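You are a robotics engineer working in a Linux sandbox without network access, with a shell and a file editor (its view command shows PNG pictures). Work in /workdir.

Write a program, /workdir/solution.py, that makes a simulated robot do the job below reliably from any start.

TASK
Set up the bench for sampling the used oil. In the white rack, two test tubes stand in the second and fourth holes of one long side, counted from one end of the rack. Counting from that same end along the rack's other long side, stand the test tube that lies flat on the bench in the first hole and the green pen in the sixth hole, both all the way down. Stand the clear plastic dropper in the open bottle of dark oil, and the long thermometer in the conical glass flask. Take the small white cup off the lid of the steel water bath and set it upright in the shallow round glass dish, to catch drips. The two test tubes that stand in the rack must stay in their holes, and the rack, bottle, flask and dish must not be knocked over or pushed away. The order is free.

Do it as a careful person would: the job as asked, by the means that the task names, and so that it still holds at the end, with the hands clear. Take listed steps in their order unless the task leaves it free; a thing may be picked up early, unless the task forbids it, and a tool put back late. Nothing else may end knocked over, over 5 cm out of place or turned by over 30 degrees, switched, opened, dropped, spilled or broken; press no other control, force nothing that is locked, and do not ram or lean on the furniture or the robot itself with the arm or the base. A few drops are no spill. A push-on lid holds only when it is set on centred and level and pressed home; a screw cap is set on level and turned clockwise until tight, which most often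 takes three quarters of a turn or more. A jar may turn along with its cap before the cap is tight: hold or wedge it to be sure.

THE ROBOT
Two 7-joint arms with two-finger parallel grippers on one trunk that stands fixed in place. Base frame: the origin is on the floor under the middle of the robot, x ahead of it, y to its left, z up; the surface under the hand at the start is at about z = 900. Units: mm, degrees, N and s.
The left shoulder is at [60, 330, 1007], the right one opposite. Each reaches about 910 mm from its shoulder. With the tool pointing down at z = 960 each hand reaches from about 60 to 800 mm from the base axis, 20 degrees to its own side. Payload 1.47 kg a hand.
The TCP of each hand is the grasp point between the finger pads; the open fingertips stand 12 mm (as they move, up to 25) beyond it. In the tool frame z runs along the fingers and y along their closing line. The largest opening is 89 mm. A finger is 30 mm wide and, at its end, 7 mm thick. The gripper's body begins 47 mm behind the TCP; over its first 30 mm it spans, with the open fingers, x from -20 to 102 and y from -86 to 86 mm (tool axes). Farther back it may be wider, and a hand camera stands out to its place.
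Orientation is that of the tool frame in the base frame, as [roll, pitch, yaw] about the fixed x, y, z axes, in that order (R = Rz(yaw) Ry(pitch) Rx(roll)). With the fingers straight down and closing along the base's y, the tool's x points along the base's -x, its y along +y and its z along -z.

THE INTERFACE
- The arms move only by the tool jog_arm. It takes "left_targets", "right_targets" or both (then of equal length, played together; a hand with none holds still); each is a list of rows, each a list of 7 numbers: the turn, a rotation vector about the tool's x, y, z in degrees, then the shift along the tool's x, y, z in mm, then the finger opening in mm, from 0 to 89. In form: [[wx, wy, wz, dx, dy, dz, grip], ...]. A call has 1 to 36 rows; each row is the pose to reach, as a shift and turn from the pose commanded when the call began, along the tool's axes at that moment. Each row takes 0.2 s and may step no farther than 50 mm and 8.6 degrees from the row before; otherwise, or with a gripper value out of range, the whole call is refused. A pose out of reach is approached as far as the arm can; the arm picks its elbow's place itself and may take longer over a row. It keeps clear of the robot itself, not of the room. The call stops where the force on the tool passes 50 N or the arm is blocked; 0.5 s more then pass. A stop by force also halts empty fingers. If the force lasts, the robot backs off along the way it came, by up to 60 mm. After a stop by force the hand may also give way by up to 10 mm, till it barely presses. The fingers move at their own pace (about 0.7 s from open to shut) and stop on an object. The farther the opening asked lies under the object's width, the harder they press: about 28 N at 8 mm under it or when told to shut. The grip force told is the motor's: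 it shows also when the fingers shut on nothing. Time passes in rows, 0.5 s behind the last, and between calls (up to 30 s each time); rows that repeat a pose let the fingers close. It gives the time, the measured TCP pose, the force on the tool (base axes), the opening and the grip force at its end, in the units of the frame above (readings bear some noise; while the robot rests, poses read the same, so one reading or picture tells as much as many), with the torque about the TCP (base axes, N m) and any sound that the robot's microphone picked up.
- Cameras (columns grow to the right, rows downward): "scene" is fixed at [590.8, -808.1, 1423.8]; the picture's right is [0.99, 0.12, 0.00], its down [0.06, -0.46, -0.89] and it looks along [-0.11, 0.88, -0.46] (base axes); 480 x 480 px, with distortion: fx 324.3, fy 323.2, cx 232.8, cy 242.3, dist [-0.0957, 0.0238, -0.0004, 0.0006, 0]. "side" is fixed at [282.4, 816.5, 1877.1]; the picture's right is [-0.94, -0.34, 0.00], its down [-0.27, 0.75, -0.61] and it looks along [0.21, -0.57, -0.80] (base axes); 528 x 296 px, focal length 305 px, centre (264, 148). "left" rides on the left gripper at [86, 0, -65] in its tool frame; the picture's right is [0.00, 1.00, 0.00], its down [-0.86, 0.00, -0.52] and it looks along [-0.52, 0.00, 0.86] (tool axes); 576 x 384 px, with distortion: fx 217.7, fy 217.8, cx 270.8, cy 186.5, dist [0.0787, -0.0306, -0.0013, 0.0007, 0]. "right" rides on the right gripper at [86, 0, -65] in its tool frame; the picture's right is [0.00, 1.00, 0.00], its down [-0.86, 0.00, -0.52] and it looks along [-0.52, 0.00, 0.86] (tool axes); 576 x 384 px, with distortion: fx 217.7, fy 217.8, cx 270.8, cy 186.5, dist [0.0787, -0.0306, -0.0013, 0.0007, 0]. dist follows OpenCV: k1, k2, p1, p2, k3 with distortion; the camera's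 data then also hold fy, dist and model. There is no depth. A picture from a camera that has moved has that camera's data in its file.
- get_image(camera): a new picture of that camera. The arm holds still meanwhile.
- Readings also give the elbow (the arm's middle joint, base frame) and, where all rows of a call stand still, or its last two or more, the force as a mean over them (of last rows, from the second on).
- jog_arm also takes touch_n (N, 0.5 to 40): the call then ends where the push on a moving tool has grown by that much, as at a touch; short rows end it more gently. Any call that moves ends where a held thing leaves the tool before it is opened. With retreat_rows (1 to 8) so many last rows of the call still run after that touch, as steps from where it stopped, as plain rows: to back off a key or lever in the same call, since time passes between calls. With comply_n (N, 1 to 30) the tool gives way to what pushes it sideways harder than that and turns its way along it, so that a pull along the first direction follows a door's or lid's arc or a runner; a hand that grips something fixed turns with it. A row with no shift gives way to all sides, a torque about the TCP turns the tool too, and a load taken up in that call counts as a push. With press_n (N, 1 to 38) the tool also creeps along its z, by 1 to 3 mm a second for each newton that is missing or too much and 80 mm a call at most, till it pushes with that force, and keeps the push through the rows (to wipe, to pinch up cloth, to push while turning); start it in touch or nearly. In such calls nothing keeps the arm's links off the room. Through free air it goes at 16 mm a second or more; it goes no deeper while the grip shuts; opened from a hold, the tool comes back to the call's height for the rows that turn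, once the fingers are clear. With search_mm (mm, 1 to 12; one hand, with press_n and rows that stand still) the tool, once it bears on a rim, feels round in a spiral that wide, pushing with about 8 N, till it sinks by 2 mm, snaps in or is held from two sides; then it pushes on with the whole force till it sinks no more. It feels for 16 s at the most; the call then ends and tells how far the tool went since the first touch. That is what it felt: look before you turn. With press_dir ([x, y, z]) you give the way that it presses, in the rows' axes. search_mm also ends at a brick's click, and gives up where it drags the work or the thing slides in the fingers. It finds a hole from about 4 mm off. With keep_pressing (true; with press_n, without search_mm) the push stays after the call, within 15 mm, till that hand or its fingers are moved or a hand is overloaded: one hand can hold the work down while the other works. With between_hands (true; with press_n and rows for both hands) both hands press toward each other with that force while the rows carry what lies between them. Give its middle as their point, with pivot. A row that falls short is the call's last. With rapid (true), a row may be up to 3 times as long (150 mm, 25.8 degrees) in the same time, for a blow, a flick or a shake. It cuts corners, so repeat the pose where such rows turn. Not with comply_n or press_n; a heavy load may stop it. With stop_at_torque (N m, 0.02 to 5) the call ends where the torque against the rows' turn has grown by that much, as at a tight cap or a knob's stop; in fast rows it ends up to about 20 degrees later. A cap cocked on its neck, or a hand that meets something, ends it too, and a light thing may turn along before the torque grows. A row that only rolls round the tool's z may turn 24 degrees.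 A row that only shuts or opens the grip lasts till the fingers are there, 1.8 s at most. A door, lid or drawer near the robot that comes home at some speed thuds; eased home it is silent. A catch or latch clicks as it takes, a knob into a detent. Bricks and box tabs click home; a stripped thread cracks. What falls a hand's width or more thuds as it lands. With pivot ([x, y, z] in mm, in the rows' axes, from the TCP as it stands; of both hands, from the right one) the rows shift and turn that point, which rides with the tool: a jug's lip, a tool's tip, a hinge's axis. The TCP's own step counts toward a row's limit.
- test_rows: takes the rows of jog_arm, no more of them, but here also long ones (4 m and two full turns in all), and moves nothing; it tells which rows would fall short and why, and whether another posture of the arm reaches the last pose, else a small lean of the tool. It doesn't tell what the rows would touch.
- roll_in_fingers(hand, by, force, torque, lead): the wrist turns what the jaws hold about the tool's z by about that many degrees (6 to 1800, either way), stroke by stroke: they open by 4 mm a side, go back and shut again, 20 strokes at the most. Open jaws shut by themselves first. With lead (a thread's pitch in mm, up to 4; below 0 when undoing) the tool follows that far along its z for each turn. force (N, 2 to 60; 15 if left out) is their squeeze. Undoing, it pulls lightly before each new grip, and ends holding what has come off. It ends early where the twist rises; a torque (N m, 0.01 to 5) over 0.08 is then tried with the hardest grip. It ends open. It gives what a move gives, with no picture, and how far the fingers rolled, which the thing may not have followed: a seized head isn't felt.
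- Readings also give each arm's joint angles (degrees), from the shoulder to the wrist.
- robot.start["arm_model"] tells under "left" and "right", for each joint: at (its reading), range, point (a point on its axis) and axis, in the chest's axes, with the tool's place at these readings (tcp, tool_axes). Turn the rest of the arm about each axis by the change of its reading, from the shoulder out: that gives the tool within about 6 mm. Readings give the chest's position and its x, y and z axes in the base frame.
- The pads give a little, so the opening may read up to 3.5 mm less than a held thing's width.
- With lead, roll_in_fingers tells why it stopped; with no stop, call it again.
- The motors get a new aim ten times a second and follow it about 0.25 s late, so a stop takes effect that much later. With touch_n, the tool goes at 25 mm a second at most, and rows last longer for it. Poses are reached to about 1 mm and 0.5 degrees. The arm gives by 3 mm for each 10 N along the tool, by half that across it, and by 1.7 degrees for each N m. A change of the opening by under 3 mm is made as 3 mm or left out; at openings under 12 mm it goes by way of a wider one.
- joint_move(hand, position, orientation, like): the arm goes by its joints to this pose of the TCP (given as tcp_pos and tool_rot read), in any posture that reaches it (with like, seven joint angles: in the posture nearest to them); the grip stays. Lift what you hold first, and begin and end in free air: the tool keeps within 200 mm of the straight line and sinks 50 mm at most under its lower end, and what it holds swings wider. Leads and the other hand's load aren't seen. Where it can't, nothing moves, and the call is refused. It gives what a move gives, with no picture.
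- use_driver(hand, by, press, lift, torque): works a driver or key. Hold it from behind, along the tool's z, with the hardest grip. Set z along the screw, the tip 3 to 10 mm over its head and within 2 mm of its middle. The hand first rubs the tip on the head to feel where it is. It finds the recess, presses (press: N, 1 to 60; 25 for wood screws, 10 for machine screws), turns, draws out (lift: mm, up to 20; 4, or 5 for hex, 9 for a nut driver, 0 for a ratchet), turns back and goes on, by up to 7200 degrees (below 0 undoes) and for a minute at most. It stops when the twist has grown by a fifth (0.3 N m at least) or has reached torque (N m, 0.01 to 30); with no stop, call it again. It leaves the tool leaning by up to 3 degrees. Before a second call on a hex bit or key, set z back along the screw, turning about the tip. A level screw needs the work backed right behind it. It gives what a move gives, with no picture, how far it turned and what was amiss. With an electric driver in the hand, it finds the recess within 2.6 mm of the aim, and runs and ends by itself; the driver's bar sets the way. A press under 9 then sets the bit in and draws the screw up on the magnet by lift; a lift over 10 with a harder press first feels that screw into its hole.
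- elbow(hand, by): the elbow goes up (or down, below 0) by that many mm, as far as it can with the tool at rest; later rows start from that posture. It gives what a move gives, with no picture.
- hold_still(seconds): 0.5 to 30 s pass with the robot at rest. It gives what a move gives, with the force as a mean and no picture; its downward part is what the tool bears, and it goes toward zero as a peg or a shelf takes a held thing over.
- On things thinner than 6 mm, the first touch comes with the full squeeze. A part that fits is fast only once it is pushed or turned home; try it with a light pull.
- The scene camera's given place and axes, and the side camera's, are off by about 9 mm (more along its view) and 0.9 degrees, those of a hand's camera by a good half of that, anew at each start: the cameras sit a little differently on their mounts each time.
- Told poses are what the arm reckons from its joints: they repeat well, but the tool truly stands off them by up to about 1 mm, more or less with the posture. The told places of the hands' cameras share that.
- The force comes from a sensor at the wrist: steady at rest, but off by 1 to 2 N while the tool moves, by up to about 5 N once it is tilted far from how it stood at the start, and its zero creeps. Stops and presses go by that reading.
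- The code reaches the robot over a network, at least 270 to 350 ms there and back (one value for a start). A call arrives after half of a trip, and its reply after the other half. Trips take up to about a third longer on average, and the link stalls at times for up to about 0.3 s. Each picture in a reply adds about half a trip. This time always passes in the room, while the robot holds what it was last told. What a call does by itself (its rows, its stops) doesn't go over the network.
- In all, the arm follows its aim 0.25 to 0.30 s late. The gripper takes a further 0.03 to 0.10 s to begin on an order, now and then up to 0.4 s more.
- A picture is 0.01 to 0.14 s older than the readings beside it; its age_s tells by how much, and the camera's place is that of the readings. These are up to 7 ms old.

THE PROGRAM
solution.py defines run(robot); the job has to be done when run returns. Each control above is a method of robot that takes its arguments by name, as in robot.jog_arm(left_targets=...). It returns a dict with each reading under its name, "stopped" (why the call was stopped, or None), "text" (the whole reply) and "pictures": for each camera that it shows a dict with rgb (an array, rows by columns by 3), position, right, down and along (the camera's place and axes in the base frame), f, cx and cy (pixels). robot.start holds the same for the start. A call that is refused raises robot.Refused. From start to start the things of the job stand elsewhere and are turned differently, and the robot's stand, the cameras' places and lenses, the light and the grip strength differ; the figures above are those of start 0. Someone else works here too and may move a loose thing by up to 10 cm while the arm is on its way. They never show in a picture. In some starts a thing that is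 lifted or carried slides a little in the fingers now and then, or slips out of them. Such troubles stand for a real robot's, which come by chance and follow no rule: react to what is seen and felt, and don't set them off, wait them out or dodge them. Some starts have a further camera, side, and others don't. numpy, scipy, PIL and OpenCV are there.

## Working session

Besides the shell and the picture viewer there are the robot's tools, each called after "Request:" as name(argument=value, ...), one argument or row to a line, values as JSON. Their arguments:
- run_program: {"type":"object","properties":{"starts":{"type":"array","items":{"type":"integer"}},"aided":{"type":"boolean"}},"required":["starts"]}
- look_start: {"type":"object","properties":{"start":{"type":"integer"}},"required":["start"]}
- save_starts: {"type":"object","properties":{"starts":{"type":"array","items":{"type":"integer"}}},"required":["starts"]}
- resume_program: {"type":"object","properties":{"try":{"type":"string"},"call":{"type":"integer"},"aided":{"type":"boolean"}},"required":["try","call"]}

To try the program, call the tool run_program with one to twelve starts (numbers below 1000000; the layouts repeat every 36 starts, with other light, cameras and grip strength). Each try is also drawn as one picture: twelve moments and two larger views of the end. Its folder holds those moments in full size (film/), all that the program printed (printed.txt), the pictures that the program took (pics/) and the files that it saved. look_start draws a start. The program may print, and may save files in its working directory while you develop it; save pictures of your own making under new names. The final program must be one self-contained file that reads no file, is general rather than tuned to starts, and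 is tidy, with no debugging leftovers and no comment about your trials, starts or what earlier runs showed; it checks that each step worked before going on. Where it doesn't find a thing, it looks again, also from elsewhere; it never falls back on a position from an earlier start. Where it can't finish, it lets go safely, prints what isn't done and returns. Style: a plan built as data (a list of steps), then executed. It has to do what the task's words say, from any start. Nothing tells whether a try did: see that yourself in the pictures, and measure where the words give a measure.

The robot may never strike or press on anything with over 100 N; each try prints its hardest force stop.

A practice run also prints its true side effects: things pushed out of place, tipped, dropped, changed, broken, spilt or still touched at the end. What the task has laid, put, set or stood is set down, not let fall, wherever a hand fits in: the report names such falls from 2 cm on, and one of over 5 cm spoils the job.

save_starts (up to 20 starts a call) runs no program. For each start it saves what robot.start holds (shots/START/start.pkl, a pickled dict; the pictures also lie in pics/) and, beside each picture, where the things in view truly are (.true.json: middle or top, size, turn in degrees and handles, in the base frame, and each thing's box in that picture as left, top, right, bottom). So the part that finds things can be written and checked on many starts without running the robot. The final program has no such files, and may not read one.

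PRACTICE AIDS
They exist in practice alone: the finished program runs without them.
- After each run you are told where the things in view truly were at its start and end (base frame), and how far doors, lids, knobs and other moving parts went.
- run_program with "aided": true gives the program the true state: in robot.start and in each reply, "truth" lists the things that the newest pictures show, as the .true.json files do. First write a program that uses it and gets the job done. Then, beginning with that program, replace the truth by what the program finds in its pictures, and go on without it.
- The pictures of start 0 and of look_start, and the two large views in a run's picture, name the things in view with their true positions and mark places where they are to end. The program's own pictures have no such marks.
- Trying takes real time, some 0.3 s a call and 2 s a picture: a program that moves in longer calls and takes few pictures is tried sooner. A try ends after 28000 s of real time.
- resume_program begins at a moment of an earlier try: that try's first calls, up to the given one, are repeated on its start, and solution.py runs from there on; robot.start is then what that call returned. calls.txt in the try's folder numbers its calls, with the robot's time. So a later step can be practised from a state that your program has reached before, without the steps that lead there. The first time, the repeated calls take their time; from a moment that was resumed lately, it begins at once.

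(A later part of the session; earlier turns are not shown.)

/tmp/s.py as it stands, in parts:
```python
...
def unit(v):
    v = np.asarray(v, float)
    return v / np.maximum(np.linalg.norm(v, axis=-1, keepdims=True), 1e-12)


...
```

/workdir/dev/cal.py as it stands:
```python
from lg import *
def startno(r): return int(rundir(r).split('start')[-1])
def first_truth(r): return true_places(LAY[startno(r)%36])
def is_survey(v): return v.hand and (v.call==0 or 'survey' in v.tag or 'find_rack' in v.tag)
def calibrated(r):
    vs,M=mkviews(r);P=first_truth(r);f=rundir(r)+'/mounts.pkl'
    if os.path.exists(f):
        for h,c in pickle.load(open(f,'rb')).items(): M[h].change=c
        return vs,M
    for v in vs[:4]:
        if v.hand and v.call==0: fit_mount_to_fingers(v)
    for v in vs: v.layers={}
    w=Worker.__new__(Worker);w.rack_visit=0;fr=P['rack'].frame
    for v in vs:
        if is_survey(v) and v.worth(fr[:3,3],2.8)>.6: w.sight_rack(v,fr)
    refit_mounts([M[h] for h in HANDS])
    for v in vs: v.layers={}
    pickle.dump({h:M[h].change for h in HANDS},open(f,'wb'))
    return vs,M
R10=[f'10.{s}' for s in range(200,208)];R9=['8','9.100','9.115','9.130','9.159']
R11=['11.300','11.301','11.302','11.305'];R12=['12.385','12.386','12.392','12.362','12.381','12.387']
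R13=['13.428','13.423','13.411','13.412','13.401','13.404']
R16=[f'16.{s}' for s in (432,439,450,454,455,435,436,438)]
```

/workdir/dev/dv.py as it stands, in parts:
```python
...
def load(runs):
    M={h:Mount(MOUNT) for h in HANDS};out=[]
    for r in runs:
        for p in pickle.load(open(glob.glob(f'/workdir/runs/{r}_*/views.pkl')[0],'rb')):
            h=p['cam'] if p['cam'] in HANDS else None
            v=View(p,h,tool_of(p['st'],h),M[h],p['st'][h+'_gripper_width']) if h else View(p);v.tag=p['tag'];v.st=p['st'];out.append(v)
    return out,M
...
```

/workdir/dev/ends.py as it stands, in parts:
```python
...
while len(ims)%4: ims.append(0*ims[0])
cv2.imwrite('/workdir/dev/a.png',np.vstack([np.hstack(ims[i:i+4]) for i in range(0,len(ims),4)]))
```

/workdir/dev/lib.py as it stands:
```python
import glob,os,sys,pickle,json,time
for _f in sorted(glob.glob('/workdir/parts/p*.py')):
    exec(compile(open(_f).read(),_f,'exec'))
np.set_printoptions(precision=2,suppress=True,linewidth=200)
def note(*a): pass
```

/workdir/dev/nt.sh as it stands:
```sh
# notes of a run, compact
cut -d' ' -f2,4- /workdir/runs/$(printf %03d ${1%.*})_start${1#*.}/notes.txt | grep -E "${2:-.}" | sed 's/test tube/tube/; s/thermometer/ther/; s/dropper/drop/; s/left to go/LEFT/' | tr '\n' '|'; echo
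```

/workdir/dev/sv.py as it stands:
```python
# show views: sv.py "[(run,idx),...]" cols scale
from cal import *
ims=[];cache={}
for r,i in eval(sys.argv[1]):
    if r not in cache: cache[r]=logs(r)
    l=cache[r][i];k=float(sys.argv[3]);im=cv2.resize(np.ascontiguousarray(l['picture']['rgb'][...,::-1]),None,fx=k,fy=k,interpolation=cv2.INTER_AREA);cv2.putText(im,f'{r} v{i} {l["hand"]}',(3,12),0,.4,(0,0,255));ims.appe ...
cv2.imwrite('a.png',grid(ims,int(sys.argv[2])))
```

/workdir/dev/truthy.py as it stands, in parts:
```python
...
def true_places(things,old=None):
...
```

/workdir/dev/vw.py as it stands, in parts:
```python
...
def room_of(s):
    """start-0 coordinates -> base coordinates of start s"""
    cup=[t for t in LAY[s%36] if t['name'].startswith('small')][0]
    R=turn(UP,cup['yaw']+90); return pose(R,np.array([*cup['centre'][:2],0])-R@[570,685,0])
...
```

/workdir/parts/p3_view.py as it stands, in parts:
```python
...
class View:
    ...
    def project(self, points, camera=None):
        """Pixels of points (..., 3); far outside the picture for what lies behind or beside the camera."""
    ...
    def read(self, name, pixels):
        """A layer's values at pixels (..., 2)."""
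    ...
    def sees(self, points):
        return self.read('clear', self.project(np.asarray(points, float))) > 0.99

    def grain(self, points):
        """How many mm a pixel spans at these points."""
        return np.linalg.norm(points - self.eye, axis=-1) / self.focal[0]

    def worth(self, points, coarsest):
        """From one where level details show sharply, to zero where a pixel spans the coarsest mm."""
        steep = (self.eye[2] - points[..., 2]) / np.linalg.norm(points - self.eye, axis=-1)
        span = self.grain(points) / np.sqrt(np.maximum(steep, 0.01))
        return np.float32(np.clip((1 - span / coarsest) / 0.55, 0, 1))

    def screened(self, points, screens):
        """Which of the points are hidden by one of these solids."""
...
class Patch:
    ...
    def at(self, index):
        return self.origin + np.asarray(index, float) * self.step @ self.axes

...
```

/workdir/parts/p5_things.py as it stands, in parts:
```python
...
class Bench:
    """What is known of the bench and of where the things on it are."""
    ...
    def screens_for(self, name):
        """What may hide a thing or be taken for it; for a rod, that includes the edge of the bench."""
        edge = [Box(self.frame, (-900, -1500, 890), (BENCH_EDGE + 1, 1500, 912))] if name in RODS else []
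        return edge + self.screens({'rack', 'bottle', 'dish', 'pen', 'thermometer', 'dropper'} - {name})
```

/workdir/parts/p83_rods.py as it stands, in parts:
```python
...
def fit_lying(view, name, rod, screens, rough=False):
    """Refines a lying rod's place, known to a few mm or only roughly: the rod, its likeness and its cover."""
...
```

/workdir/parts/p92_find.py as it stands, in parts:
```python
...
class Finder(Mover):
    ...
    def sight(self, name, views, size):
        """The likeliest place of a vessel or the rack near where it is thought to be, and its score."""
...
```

```bash
cd /workdir; cat > dev/pv.py <<'E'
import cv2,glob,sys,os,numpy as np
# pv.py "[(run,start,from,to),...]" cols scale
ims=[]
for r,s,a,b in eval(sys.argv[1]):
    for f in sorted(glob.glob(f'/workdir/runs/{r:03d}_start{s}/pics/*.png')):
        n=int(os.path.basename(f)[:3])
        if a<=n<=b and ('left' in f or 'right' in f):
            im=cv2.resize(cv2.imread(f),None,fx=float(sys.argv[3]),fy=float(sys.argv[3]),interpolation=cv2.INTER_AREA);cv2.putText(im,f'{s} {os.path.basename(f)[:5]}',(3,14),0,.5,(0,0,255),1);ims.append(im)
c=int(sys.argv[2])
while len(ims)%c: ims.append(0*ims[0])
cv2.imwrite('/workdir/dev/a.png',np.vstack([np.hstack(ims[i:i+c]) for i in range(0,len(ims),c)]))
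E
python dev/pv.py "[(23,498,336,529)]" 6 0.5; awk '{printf "%s:%s%s ", $1, substr($4,1,3), ($4=="get_image"?"@"$2:"")}' runs/023_start498/calls.txt | sed 's/[0-9]*:joi //g'
```

```text
10:get@17.8 13:get@21.9 15:get@24.9 20:get@32.3 29:get@47.1 32:get@50.7 35:get@55.6 39:get@62.5 43:get@67.5 46:get@71.0 51:get@81.2 59:get@93.8 71:get@114.9 75:get@121.0 86:get@169.8 90:get@191.9 93:get@212.9 97:get@235.7 101:get@241.6 105:get@250.6 111:get@259.1 119:get@273.2 128:get@295.1 131:get@299.4 135:get@304.8 140:get@314.1 142:get@316.3 149:get@327.9 152:get@331.8 156:get@337.6 159:get@342.0 164:get@350.2 167:get@354.5 170:get@359.3 173:get@373.2 178:get@390.6 183:get@409.8 186:get@426.0 187:jog 191:get@434.8 192:jog 193:get@437.6 194:jog 195:jog 196:jog 197:jog 202:get@454.6 210:get@466.2 211:jog 212:jog 213:jog 214:jog 222:get@491.9 225:get@495.8 226:jog 231:get@505.9 232:jog 233:get@508.9 234:jog 235:jog 236:jog 237:jog 243:get@525.8 248:get@532.9 249:jog 250:jog 251:jog 252:jog 253:jog 257:get@555.2 264:get@566.9 268:get@572.0 269:jog 272:get@578.8 273:jog 274:get@581.5 275:jog 276:jog 277:jog 278:jog 284:get@599.8 286:get@602.3 287:jog 288:jog 289:jog 290:jog 296:get@621.9 304:get@636.4 305:jog 311:get@647.9 312:jog 313:get@651.6 314:jog 315:jog 316:jog 317:jog 323:get@670.4 332:get@683.9 333:jog 334:jog 335:jog 336:jog 337:jog 344:get@713.9 352:get@727.9 356:get@734.6 359:get@739.1 365:get@748.6 369:get@754.3 377:get@767.3 382:get@774.2 385:get@777.9 390:get@784.5 393:get@788.3 396:get@792.2 400:get@798.5 404:get@815.9 409:get@835.3 413:get@855.0 417:get@875.5 418:jog 430:get@917.1 431:jog 432:get@920.0 433:jog 434:jog 435:jog 436:jog 439:jog 440:jog 441:jog 442:jog 443:jog 446:get@946.0 447:jog 448:get@948.9 449:jog 450:jog 451:jog 452:jog 457:get@963.8 463:get@972.8 464:jog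 465:jog 466:jog 467:jog 475:get@998.6 480:get@1006.8 
```

View /workdir/dev/a.png

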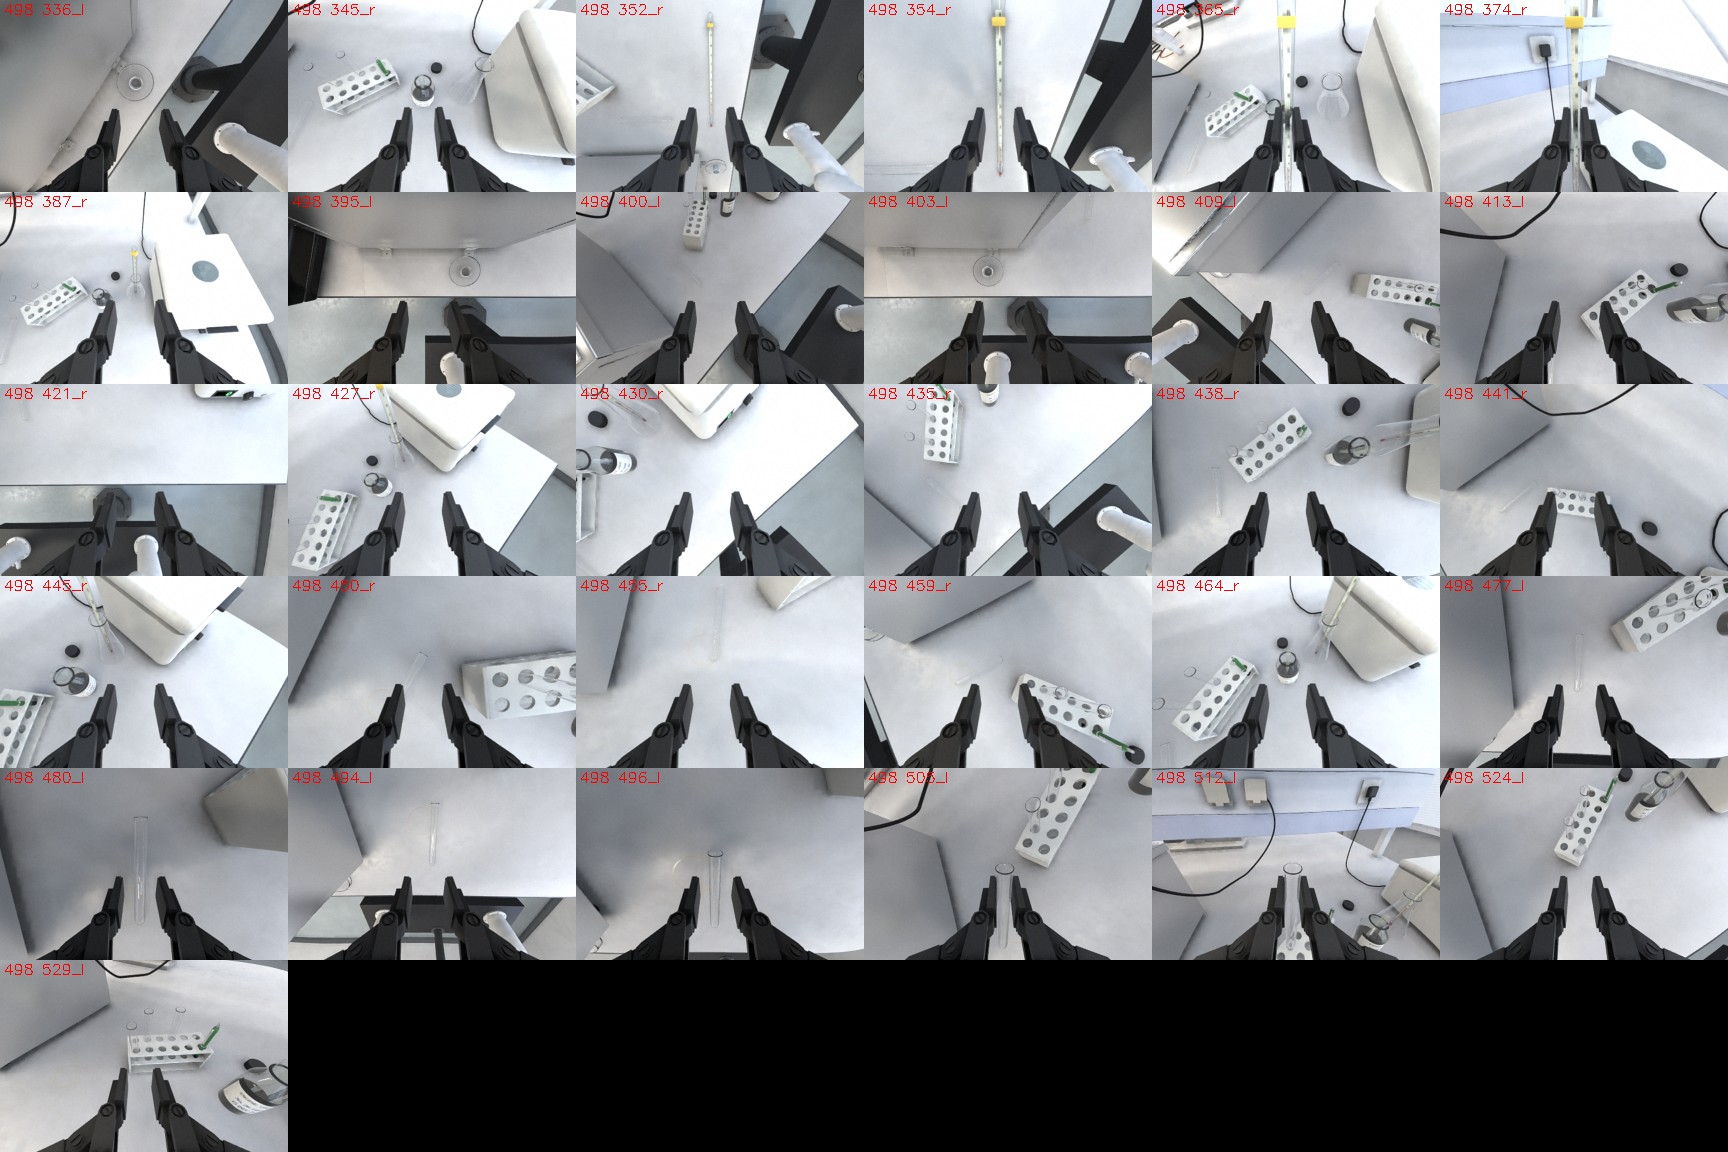

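```bash
cd /workdir; for s in 022_start484 022_start486 023_start501 023_start505; do echo $s; grep -B7 -A1 hold_still runs/$s/calls.txt | awk '{printf "%s:%s@%s ", $1, substr($4,1,3), $2}'; echo; python - <<E
import glob,json,os
print([os.path.basename(f)[:5] for f in sorted(glob.glob('/workdir/runs/$s/pics/*.png'))][18:])
E
done; cp dev/stub.txt solution.py; cat solution.py
```

```text
022_start484
141:get@281.6 142:jog@284.1 143:get@284.5 144:jog@286.1 145:jog@288.0 146:jog@289.7 147:jog@291.4 148:hol@293.3 149:jog@295.2 
['112_l', '121_l', '124_l', '134_l', '144_l', '159_l', '162_l', '165_l', '171_l', '173_l', '184_l', '189_l', '194_l', '196_l', '203_l', '205_l', '215_l', '224_l', '237_l', '240_l', '247_l', '249_l', '259_l', '262_l', '274_l', '280_l', '286_l', '288_l', '297_l', '300_l', '306_l', '312_l', '320_l', '322_l', '333_l', '337_l', '349_l']
022_start486
285:get@554.1 286:jog@556.7 287:get@557.0 288:jog@558.4 289:jog@560.2 290:jog@561.8 291:jog@563.8 292:hol@565.6 293:jog@567.5 
['084_l', '097_r', '105_r', '118_l', '120_l', '131_l', '135_l', '150_l', '154_l', '157_l', '171_r', '173_r', '195_r', '197_r', '208_r', '213_r', '223_r', '227_r', '229_r', '239_r', '244_r', '255_r', '265_l', '268_l', '272_l', '274_l', '284_l', '287_l', '295_l', '304_r', '307_r', '313_r', '316_r', '326_r', '328_r', '339_r', '344_r', '353_r', '355_r', '368_r', '372_r', '384_r']
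023_start501
187:get@354.2 188:jog@356.6 189:get@357.0 190:jog@358.4 191:jog@360.3 192:jog@362.2 193:jog@364.6 194:hol@366.4 195:jog@368.3 --:@ 313:joi@585.1 314:get@585.5 315:joi@588.7 316:joi@590.2 317:joi@591.5 318:get@591.8 319:jog@593.6 320:hol@595.5 321:joi@597.6 
['095_l', '098_l', '115_r', '117_r', '128_r', '135_r', '147_r', '151_r', '155_r', '162_r', '164_r', '174_r', '180_r', '194_r', '197_r', '203_r', '206_r', '210_r', '214_r', '222_r', '224_r', '234_r', '238_r', '244_r', '249_r', '251_r', '262_r', '267_r', '281_r', '292_l', '296_l', '300_l', '303_l', '313_l', '319_l', '327_l', '339_r', '345_r', '348_r', '358_r', '362_r', '378_r', '386_r', '388_r', '399_r', '404_r', '413_r']
023_start505
159:get@335.3 160:jog@337.9 161:get@338.3 162:jog@339.9 163:jog@342.0 164:jog@343.9 165:jog@345.9 166:hol@347.8 167:jog@349.7 
['115_l', '120_l', '137_r', '140_r', '152_r', '159_r', '172_r', '180_r', '184_r', '192_r', '194_r', '205_r', '210_r', '214_r', '220_r', '223_r', '233_r', '239_r', '249_r', '252_r', '257_r', '260_r', '269_r', '273_r', '281_r', '290_l', '295_l', '297_l', '308_l', '310_l', '316_l', '323_l', '336_r', '339_r', '348_r', '354_r', '366_r']
import sys
sys.path.insert(0,'/workdir/dev')
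from aid import run
```

Request:
run_program(
  starts=[498],
  aided=true,
)

```text
start 498: the program ran to its end; ended at 754 s after 367 calls; force stops 0; side effects: none; picture: runs/024_start498/film.png
truly, at the start (base frame, mm): pen middle [628.0, -18.0, 905.0], turned 142.0 degrees; rk top [858.0, -158.0, 904.0], turned -53.0 degrees; dropper middle [553.0, -308.0, 907.0], turned 133.0 degrees; used engine oil bottle middle [813.0, -263.0, 966.0], turned -92.0 degrees; lab thermometer middle [508.0, -30.0, 905.0], turned -90.0 degrees; conical flask middle [850.0, -389.0, 972.0], turned 15.0 degrees; test tube middle [702.0, 80.0, 908.0], turned 0.0 degrees; rk top [768.0, -37.0, 904.0], turned -53.0 degrees; small white cup middle [669.0, 635.0, 1198.0], turned -90.0 degrees; petri dish middle [492.0, 354.0, 908.0], turned 87.0 degrees; test tube middle [807.0, -41.0, 979.0], turned -179.0 degrees; test tube middle [843.0, -90.0, 979.0], turned -179.0 degrees
truly, at the end (base frame, mm): pen middle [850.0, -157.0, 975.0], turned 3.0 degrees; rk top [859.0, -158.0, 904.0], turned -53.0 degrees; dropper middle [811.0, -260.0, 981.0], turned -14.0 degrees; used engine oil bottle middle [813.0, -263.0, 966.0], turned -92.0 degrees; lab thermometer middle [858.0, -397.0, 1054.0], turned -49.0 degrees; conical flask middle [850.0, -389.0, 972.0], turned 15.0 degrees; test tube middle [763.0, -38.0, 979.0], turned -158.0 degrees; rk top [769.0, -37.0, 904.0], turned -53.0 degrees; small white cup middle [490.0, 355.0, 916.0], turned -106.0 degrees; petri dish middle [492.0, 354.0, 908.0], turned 87.0 degrees; test tube middle [808.0, -41.0, 979.0], turned -179.0 degrees; test tube middle [844.0, -89.0, 979.0], turned -179.0 degrees
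truly, parts that move: centrifuge speed knob turns from 0 (shut) to 270 (open) degrees: 0 at the start, 0 to 0 on the way, 0 at the end; rotameter valve turns from 0 (shut) to 270 (open) degrees: 0 at the start, 0 to 0 on the way, 0 at the end; air pump knob turns from 0 (shut) to 270 (open) degrees: 0 at the start, 0 to 0 on the way, 0 at the end; centrifuge lid turns from 0 (shut) to 100 (open) degrees: -0 at the start, -0 to -0 on the way, -0 at the end; centrifuge power button slides from 0 (shut) to 2 (open) mm: -0 at the start, -0 to -0 on the way, -0 at the end; warming bath socket flap turns from 0 (shut) to 115 (open) degrees: 28.3 at the start, 28.3 to 28.3 on the way, 28.3 at the end; upper boss thumb screw turns from 0 (shut) to 180 (open) degrees: -0 at the start, -0 to -0 on the way, -0 at the end; warming bath switch turns from -10 (shut) to 10 (open) degrees: 10 at the start, 10 to 10 on the way, 10 at the end
real 1305 in calls 1089
```

```bash
cd /workdir; cp dev/bak/solution_v2.py solution.py; bash dev/nt.sh 24.498 "tube"; python dev/pv.py "[(23,498,54,189)]" 6 0.5
```

```text
v17 standing tubes 0.78|v17 tube e195,-436.3,-4d 0.25 0.15|v18 close tube e127,-509.8,-163d 0.24 0.05 e76,-490.5,-3d 0.27 0.23|v18 tube e76,-490.5,-3d 0.27 0.23|v19 close tube e0,-1.3,-1d 0.24 0.03 e-89,-90.3,0d 0.00 0.00|v19 tube e0,-1.3,-1d 0.24 0.03|v20 close tube e0,-1.2,-2d 0.27 0.04 e32,-0.1,0d 0.27 0.06|v20 tube e0,-1.2,-2d 0.27 0.04|v21 grasp tube 60.5 left g122 p-12|v21 shift tube 40.4 right g45 p-18|v22 lies tube e-2,0.4,0d 0.22|v24 tube e-20,-0.8,-4d 0.16 0.02|v25 close tube e0,-1.7,-2d 0.26 0.13 e1,-1.3,-2d 0.36 0.09|v25 tube e1,-1.3,-2d 0.36 0.09|v26 close tube e0,-1.5,-2d 0.22 0.09 e2,-1.1,-2d 0.36 0.08|v26 tube e2,-1.1,-2d 0.36 0.08|v26 grasp tube 60.7 left g122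 p-12|v26 shift tube 40.5 right g45 p-18|v27 lies tube e-1,-3.0,-0d 0.18|v28 lies tube e-0,-0.5,0d 0.37|v28 grip tube -1.3 14.0|v28 grasp tube 15.8 right g122 p0|v29 lies tube e-2,-0.2,-0d 0.77|v30 lies tube e0,-0.2,-1d 0.87|v30 grip tube -1.3 16.0|v33 LEFT tube 0.00 65.4|v34 LEFT tube 6.0 62.0|v35 LEFT tube 12.0 -3.9|v36 in place tube 0.25|
```

View /workdir/dev/a.png

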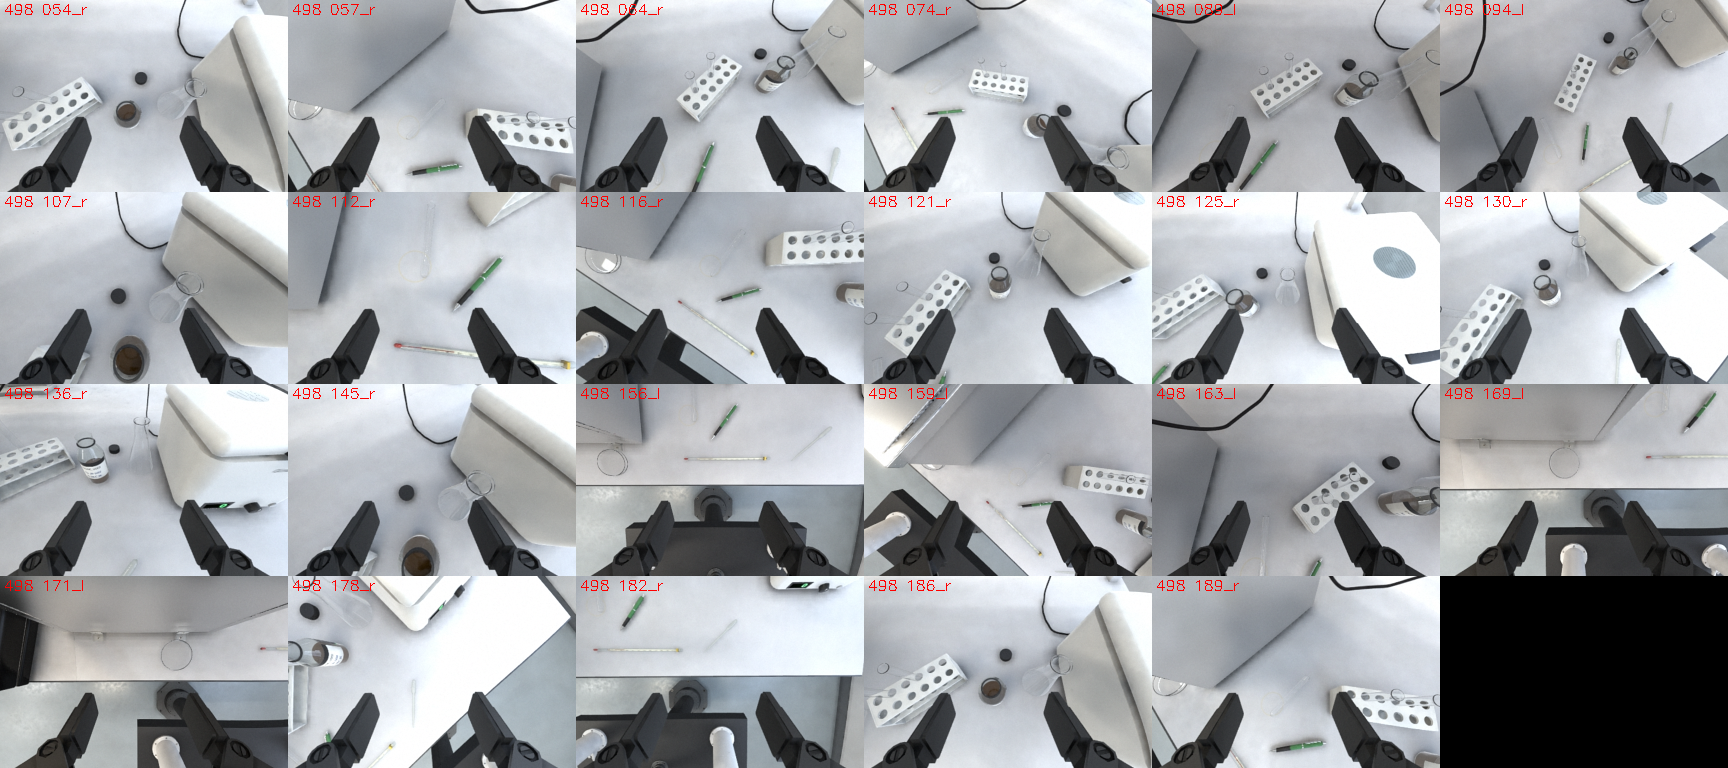

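```bash
cd /workdir/dev; python sv.py "[('24.498',i) for i in (18,19,20,22,25,26,27,28,29)]" 3 1; ls t*.py u*.py v*.py w*.py 2>/dev/null | tr '\n' ' '; grep -l "search_rod\|\.search(" *.py | tr '\n' ' '
```

```text
t1.py t10.py t11.py t12.py t13.py t14.py t15.py t16.py t17.py t18.py t2.py t3.py t4.py t5.py t6.py t7.py t8.py t9.py tab.py tab2.py truthy.py u1.py u10.py u11.py u12.py u2.py u3.py u4.py u5.py u6.py u7.py u8.py u9.py unused.py vw.py w1.py w2.py w3.py w4.py w5.py w6.py w7.py w8.py w9.py dry.py e7.py u12.py u2.py u3.py w3.py w4.py y2.py 
```

View /workdir/dev/a.png

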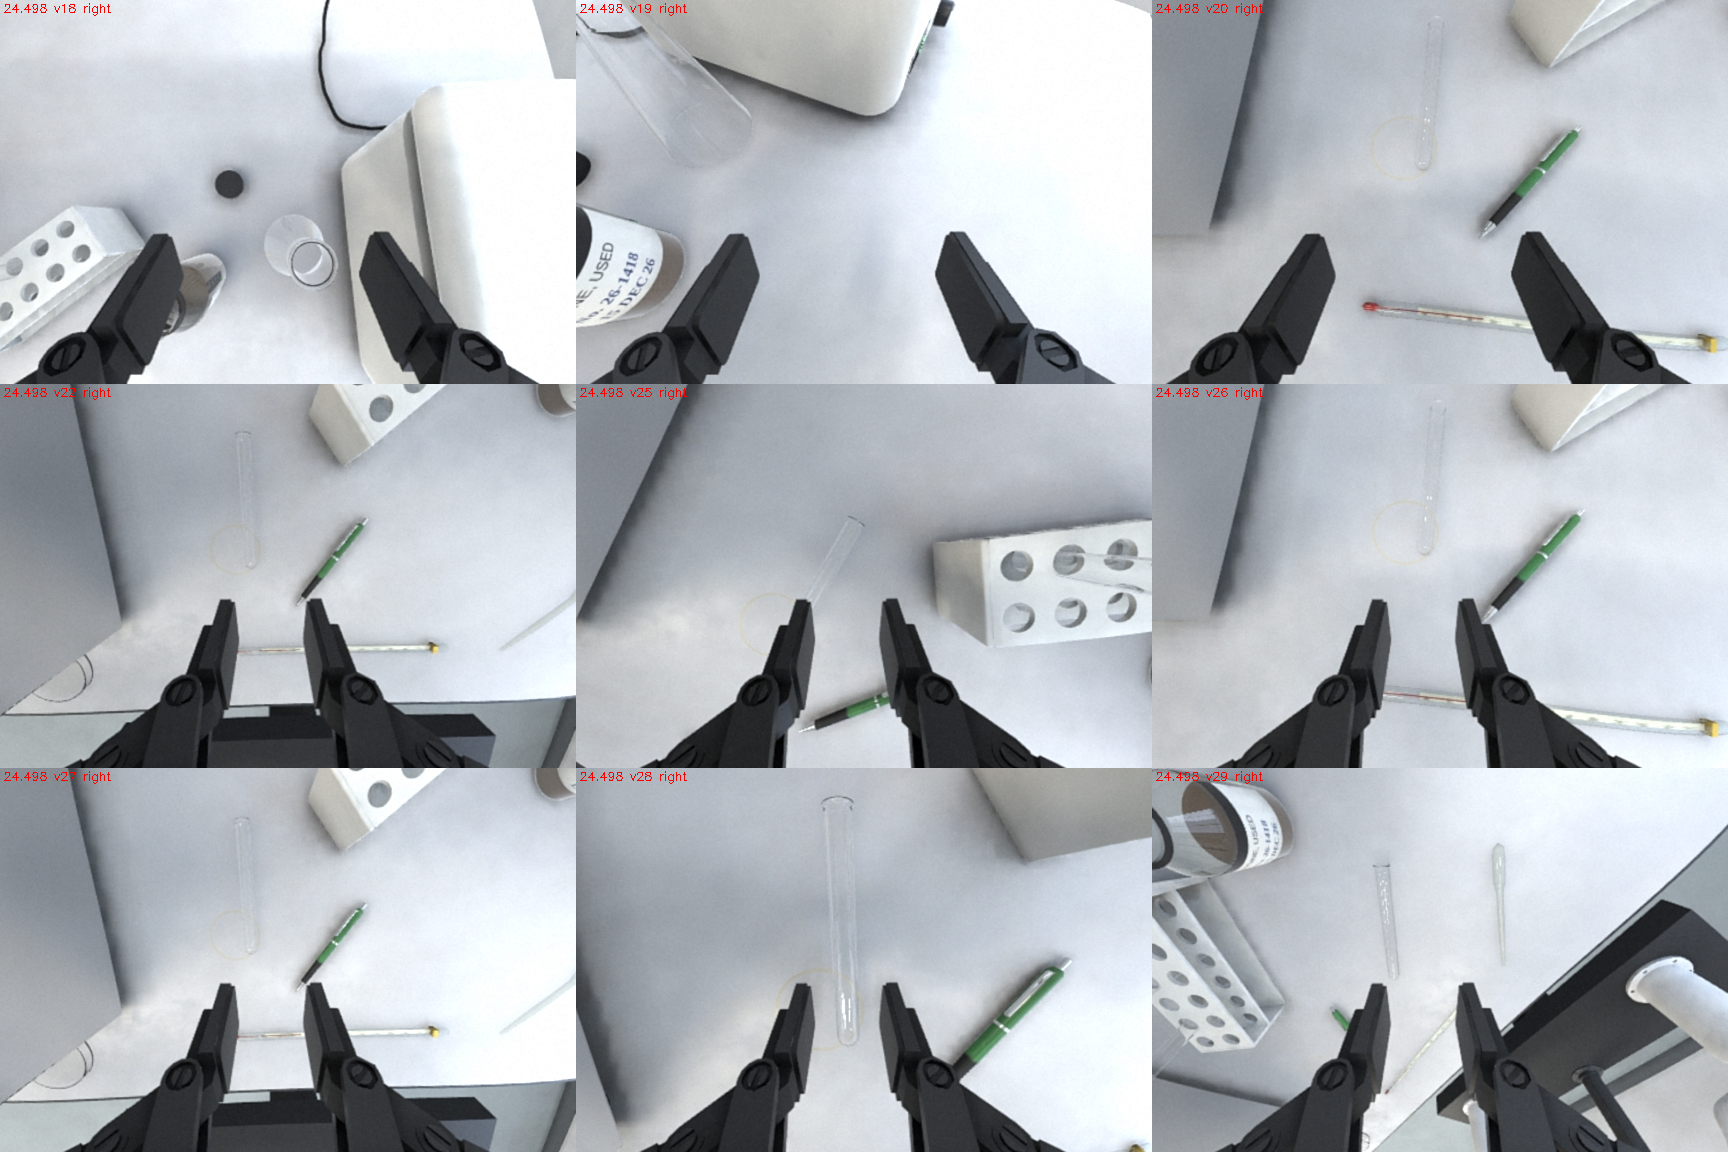

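```bash
cd /workdir/dev; cat u12.py; echo ------; cat w3.py; echo -----; cat dv.py | head -40; ls -d ../runs/*/views.pkl | wc -l
```

```text
from cal import *
import lib
r,name,upto=sys.argv[1],sys.argv[2],int(sys.argv[3])
vs,M=calibrated(r);T=first_truth(r);B=Bench(room_of(startno(r)));B.places.update({k:T[k] for k in T if k!=name and k!='cup'})
w=Worker.__new__(Worker);w.bench=B;sv=[v for v in vs[:upto+1] if v.hand]
F=[];_w=lib.weigh_rod
def wr(*a): F.append(_w(*a));return F[-1]
lib.weigh_rod=wr
rod,sc,ld=w.search(name,sv);L=RODS[name].length
for f in F: print(B.local(f[0].foot).round(),B.local(f[0].at(L)).round(),'%.2f %.2f'%f[1:])
print('true',B.local(T[name].foot).round(),B.local(T[name].at(L)).round(),_w(sv,name,T[name],B.screens_for(name))[1:])
ims=[]
for v in sorted(sv,key=lambda v:-v.worth(rod.at(L/2),4.)*v.sees(rod.at(L/2)))[:4]:
    im=np.ascontiguousarray(v.rgb[...,::-1]).copy()
    for p in v.project(rod.at(np.array([-10,L+10.]))): cv2.circle(im,(int(p[0]),int(p[1])),3,(0,0,255),1)
    cv2.putText(im,'%d %.2f'%(vs.index(v),fit_lying(v,name,rod,B.screens_for(name),True)[1]),(3,14),0,.5,(0,0,255));ims.append(im)
cv2.imwrite('a.png',grid(ims,2))
------
# thermometer look: regression over logged runs
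from cal import *
import lib
name='thermometer'
OLD=LOOKS[name]
NEW=(Stroke('band', (110, 268), 1.5, 10.0, 'green', -0.014, 3, True),
     Stroke('sides', (25, 268), 4.5, 3.0, 'light', 0.06, 2, True),
     Stroke('band', (4, 14), 1.0, 8.0, 'green', 0.15, 2),
     Stroke('band', (275, 284), 3.0, 11.0, 'warm', -0.35, 3))
def err(x,b):
    d=middle_of(name,x)-middle_of(name,b);return '%4.0f,%4.1f,%4.0f'%(d@b.axis,d@np.cross(UP,b.axis),wrap(bearing(x.axis)-bearing(b.axis)))
for r in eval(sys.argv[1]):
    vs,M=calibrated(r);T=first_truth(r);B=Bench(room_of(startno(r)));B.places.update({k:T[k] for k in ('rack','bottle','flask','dish','pen')})
    w=Worker.__new__(Worker);w.bench=B;n=next(i for i,v in enumerate(vs) if v.hand and not is_survey(v));sv=[v for v in vs[:n] if v.hand];out=r
    for look in (NEW,) if len(sys.argv)>2 else (OLD,NEW):
        LOOKS[name]=look
        F=[];_w=lib.weigh_rod
        def wr(*a): F.append(_w(*a));return F[-1]
        lib.weigh_rod=wr;rod,sc,ld=w.search(name,sv);lib.weigh_rod=_w
        wrong=max([f[1] for f in F if np.linalg.norm(middle_of(name,f[0])-middle_of(name,T[name]))>25],default=0)
        out+=' | %s s%.2f l%.2f w%.2f'%(err(rod,T[name]),sc,ld,wrong)
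        hv=[v for v in vs if 'come_over' in v.tag][-2:]
        for v in hv:
            t=true_places(v.truth or []).get(name)
            if t is not None:
                f=fit_lying(v,name,t,B.screens_for(name));out+=' h %s %.2f'%(err(f[0],t)[:9],f[1]/max(f[2],.01))
    if r=='16.450':
        t=lying(name,[763,-314],-29)
        for idx,c in (((53,54),[834,-238,900]),((53,54),[650,-178,900]),(range(55,67),None)):
            rod,sc,ld=w.search(name,[vs[i] for i in idx],c and np.array(c,float),c and 600);print('   dropped',err(rod,t),sc,ld)
    print(out,flush=True)
-----
from ex import *
def tool_of(st,h): return pose(Rotation.from_euler('xyz',st[h+'_tool_rot'],degrees=True).as_matrix(),st[h+'_tcp_pos'])
def load(runs):
    M={h:Mount(MOUNT) for h in HANDS};out=[]
    for r in runs:
        for p in pickle.load(open(glob.glob(f'/workdir/runs/{r}_*/views.pkl')[0],'rb')):
            h=p['cam'] if p['cam'] in HANDS else None
            v=View(p,h,tool_of(p['st'],h),M[h],p['st'][h+'_gripper_width']) if h else View(p);v.tag=p['tag'];v.st=p['st'];out.append(v)
    return out,M
def startviews(s,M=None):
    d=pickle.load(open(f'/workdir/shots/{s}/start.pkl','rb'));M=M or {h:Mount(MOUNT) for h in HANDS}
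    return [View(p,c,tool_of(d,c),M[c]) if c in HANDS else View(p) for c,p in d['pictures'].items()]
def pj(v,P):
    uv=v.project(np.array(P,float).reshape(-1,3));uv[uv[:,0]<-900]=np.nan;return uv
View.proj=pj;View.C=property(lambda v:v.camera)
def ortho(v,P):
    pix=v.project(P.points).astype(np.float32);return cv2.remap(np.ascontiguousarray(v.rgb[...,::-1]),pix,None,cv2.INTER_CUBIC)
def u8(a,lo,hi): return np.clip((a-lo)/(hi-lo)*255,0,255).astype(np.uint8)
77
```

```bash
cd /workdir/dev; cat cal.py; ls -d ../runs/*/mounts.pkl | sed 's/.*runs.//; s/.mounts.pkl//; s/_start/./' | tr '\n' ' '
```

```text
from lg import *
def startno(r): return int(rundir(r).split('start')[-1])
def first_truth(r): return true_places(LAY[startno(r)%36])
def is_survey(v): return v.hand and (v.call==0 or 'survey' in v.tag or 'find_rack' in v.tag)
def calibrated(r):
    vs,M=mkviews(r);P=first_truth(r);f=rundir(r)+'/mounts.pkl'
    if os.path.exists(f):
        for h,c in pickle.load(open(f,'rb')).items(): M[h].change=c
        return vs,M
    for v in vs[:4]:
        if v.hand and v.call==0: fit_mount_to_fingers(v)
    for v in vs: v.layers={}
    w=Worker.__new__(Worker);w.rack_visit=0;fr=P['rack'].frame
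    for v in vs:
        if is_survey(v) and v.worth(fr[:3,3],2.8)>.6: w.sight_rack(v,fr)
    refit_mounts([M[h] for h in HANDS])
    for v in vs: v.layers={}
    pickle.dump({h:M[h].change for h in HANDS},open(f,'wb'))
    return vs,M
R10=[f'10.{s}' for s in range(200,208)];R9=['8','9.100','9.115','9.130','9.159']
R11=['11.300','11.301','11.302','11.305'];R12=['12.385','12.386','12.392','12.362','12.381','12.387']
R13=['13.428','13.423','13.411','13.412','13.401','13.404']
R16=[f'16.{s}' for s in (432,439,450,454,455,435,436,438)]
008.1 009.100 009.115 009.130 009.159 010.200 010.201 010.202 010.203 010.204 010.205 010.206 010.207 011.300 011.301 011.302 011.305 012.362 012.381 012.385 012.386 012.387 012.392 013.401 013.404 013.411 013.412 013.423 013.428 016.432 016.435 016.436 016.438 016.439 016.450 016.454 016.455 017.441 017.442 017.451 017.452 017.456 017.460 018.450 018.461 018.462 018.463 018.464 018.465 018.466 018.467 019.432 019.450 019.463 019.467 020.458 020.468 020.469 020.470 020.500 020.536 021.471 021.472 021.473 021.474 021.475 021.476 021.477 021.478 021.480 021.481 021.482 021.483 024.498 
```

```bash
cd /workdir/dev; cat > y3.py <<'E'
# dataset of tube views
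from cal import *
import re
R=[re.sub(r'.*runs/0*(\d+)_start(\d+).*',r'\1.\2',f) for f in sorted(glob.glob('/workdir/runs/*/mounts.pkl'))]
R=[r for r in R if int(r.split('.')[0])>=10 and not r.startswith(('20.','19.'))]
name='test tube';D=[]
for r in R:
    try: vs,M=calibrated(r)
    except Exception as e: print(r,e);continue
    T=first_truth(r);B=Bench(room_of(startno(r)));B.places.update({k:T[k] for k in T if k not in(name,'cup')})
    rod=T[name];pts=rod.at(np.linspace(0,150,9));scr=B.screens_for(name)
    for i,v in enumerate(vs):
        if not v.hand: continue
        if v.load is not None: break
        t=true_places(v.truth or []).get(name)
        if t is not None and np.linalg.norm(t.foot-rod.foot)>4: break
        w=v.worth(pts,4.).mean()*(v.sees(pts)&~v.screened(pts,scr)).mean()**2
        if w<.45: continue
        f=fit_lying(v,name,rod,scr)
        s=np.linspace(25,135,40);P=rod.at(s);sight=unit(v.eye-P);ac=unit(np.cross(rod.axis,sight));o=np.arange(-16,16.1,.5)
        pix=v.project(P[:,None]+o[:,None]*ac[:,None]);ok=(v.read('clear',pix)>.99).all(1)
        if ok.sum()<20: continue
        prof=v.read('light',pix)[ok].mean(0)
        D.append(dict(r=r,i=i,score=f[1]/max(f[2],.01),grain=float(v.grain(pts[4])),prof=prof,w=w,steep=float(abs(sight[20]@rod.axis)),lay=startno(r)%36))
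pickle.dump(D,open('/tmp/tubes.pkl','wb'));print(len(D))
E
time python y3.py; cat > y4.py <<'E'
import pickle,numpy as np,cv2
D=pickle.load(open('/tmp/tubes.pkl','rb'))
s=np.array([d['score'] for d in D]);print(np.percentile(s,[1,5,10,25,50,75]))
by={}
for d in D: by.setdefault(d['r'],[]).append(d['score'])
print(sorted((round(float(np.mean(sorted(v)[-3:])),2),k,int(k.split('.')[1])%36) for k,v in by.items())[:14])
cols=[]
for lo,hi in ((0,.8),(.8,1.3),(1.3,1.7),(1.7,3)):
    E=sorted([d for d in D if lo<=d['grain']<hi],key=lambda d:d['score'])[:110]
    im=np.zeros((110*8,65*5+110,3),np.uint8)
    for k,d in enumerate(E):
        p=d['prof'];x=np.linspace(0,1,65);p=p-(p[:6].mean()*(1-x)+p[-6:].mean()*x)
        im[k*8:k*8+8,:325]=np.clip(128+p*1300,0,255).astype(np.uint8).repeat(5)[None,:,None]
        cv2.putText(im,'%s %d %.2f'%(d['r'],d['i'],d['score']),(327,k*8+7),0,.3,(255,255,255))
    cols.append(im)
cv2.imwrite('a.png',np.hstack(cols))
E
python y4.py
```

```text
513
[-0.01858725  0.15053398  0.23616055  0.36652278  0.51953524  0.65227653]
[(0.38, '12.385', 25), (0.42, '10.207', 27), (0.45, '13.423', 27), (0.47, '12.387', 27), (0.47, '24.498', 30), (0.51, '17.451', 19), (0.52, '10.202', 22), (0.52, '10.205', 25), (0.53, '10.206', 26), (0.53, '12.392', 32), (0.54, '13.411', 15), (0.54, '16.454', 22), (0.54, '18.462', 30), (0.55, '21.483', 15)]
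real	1m28.430s
user	1m15.382s
sys	0m3.909s
```

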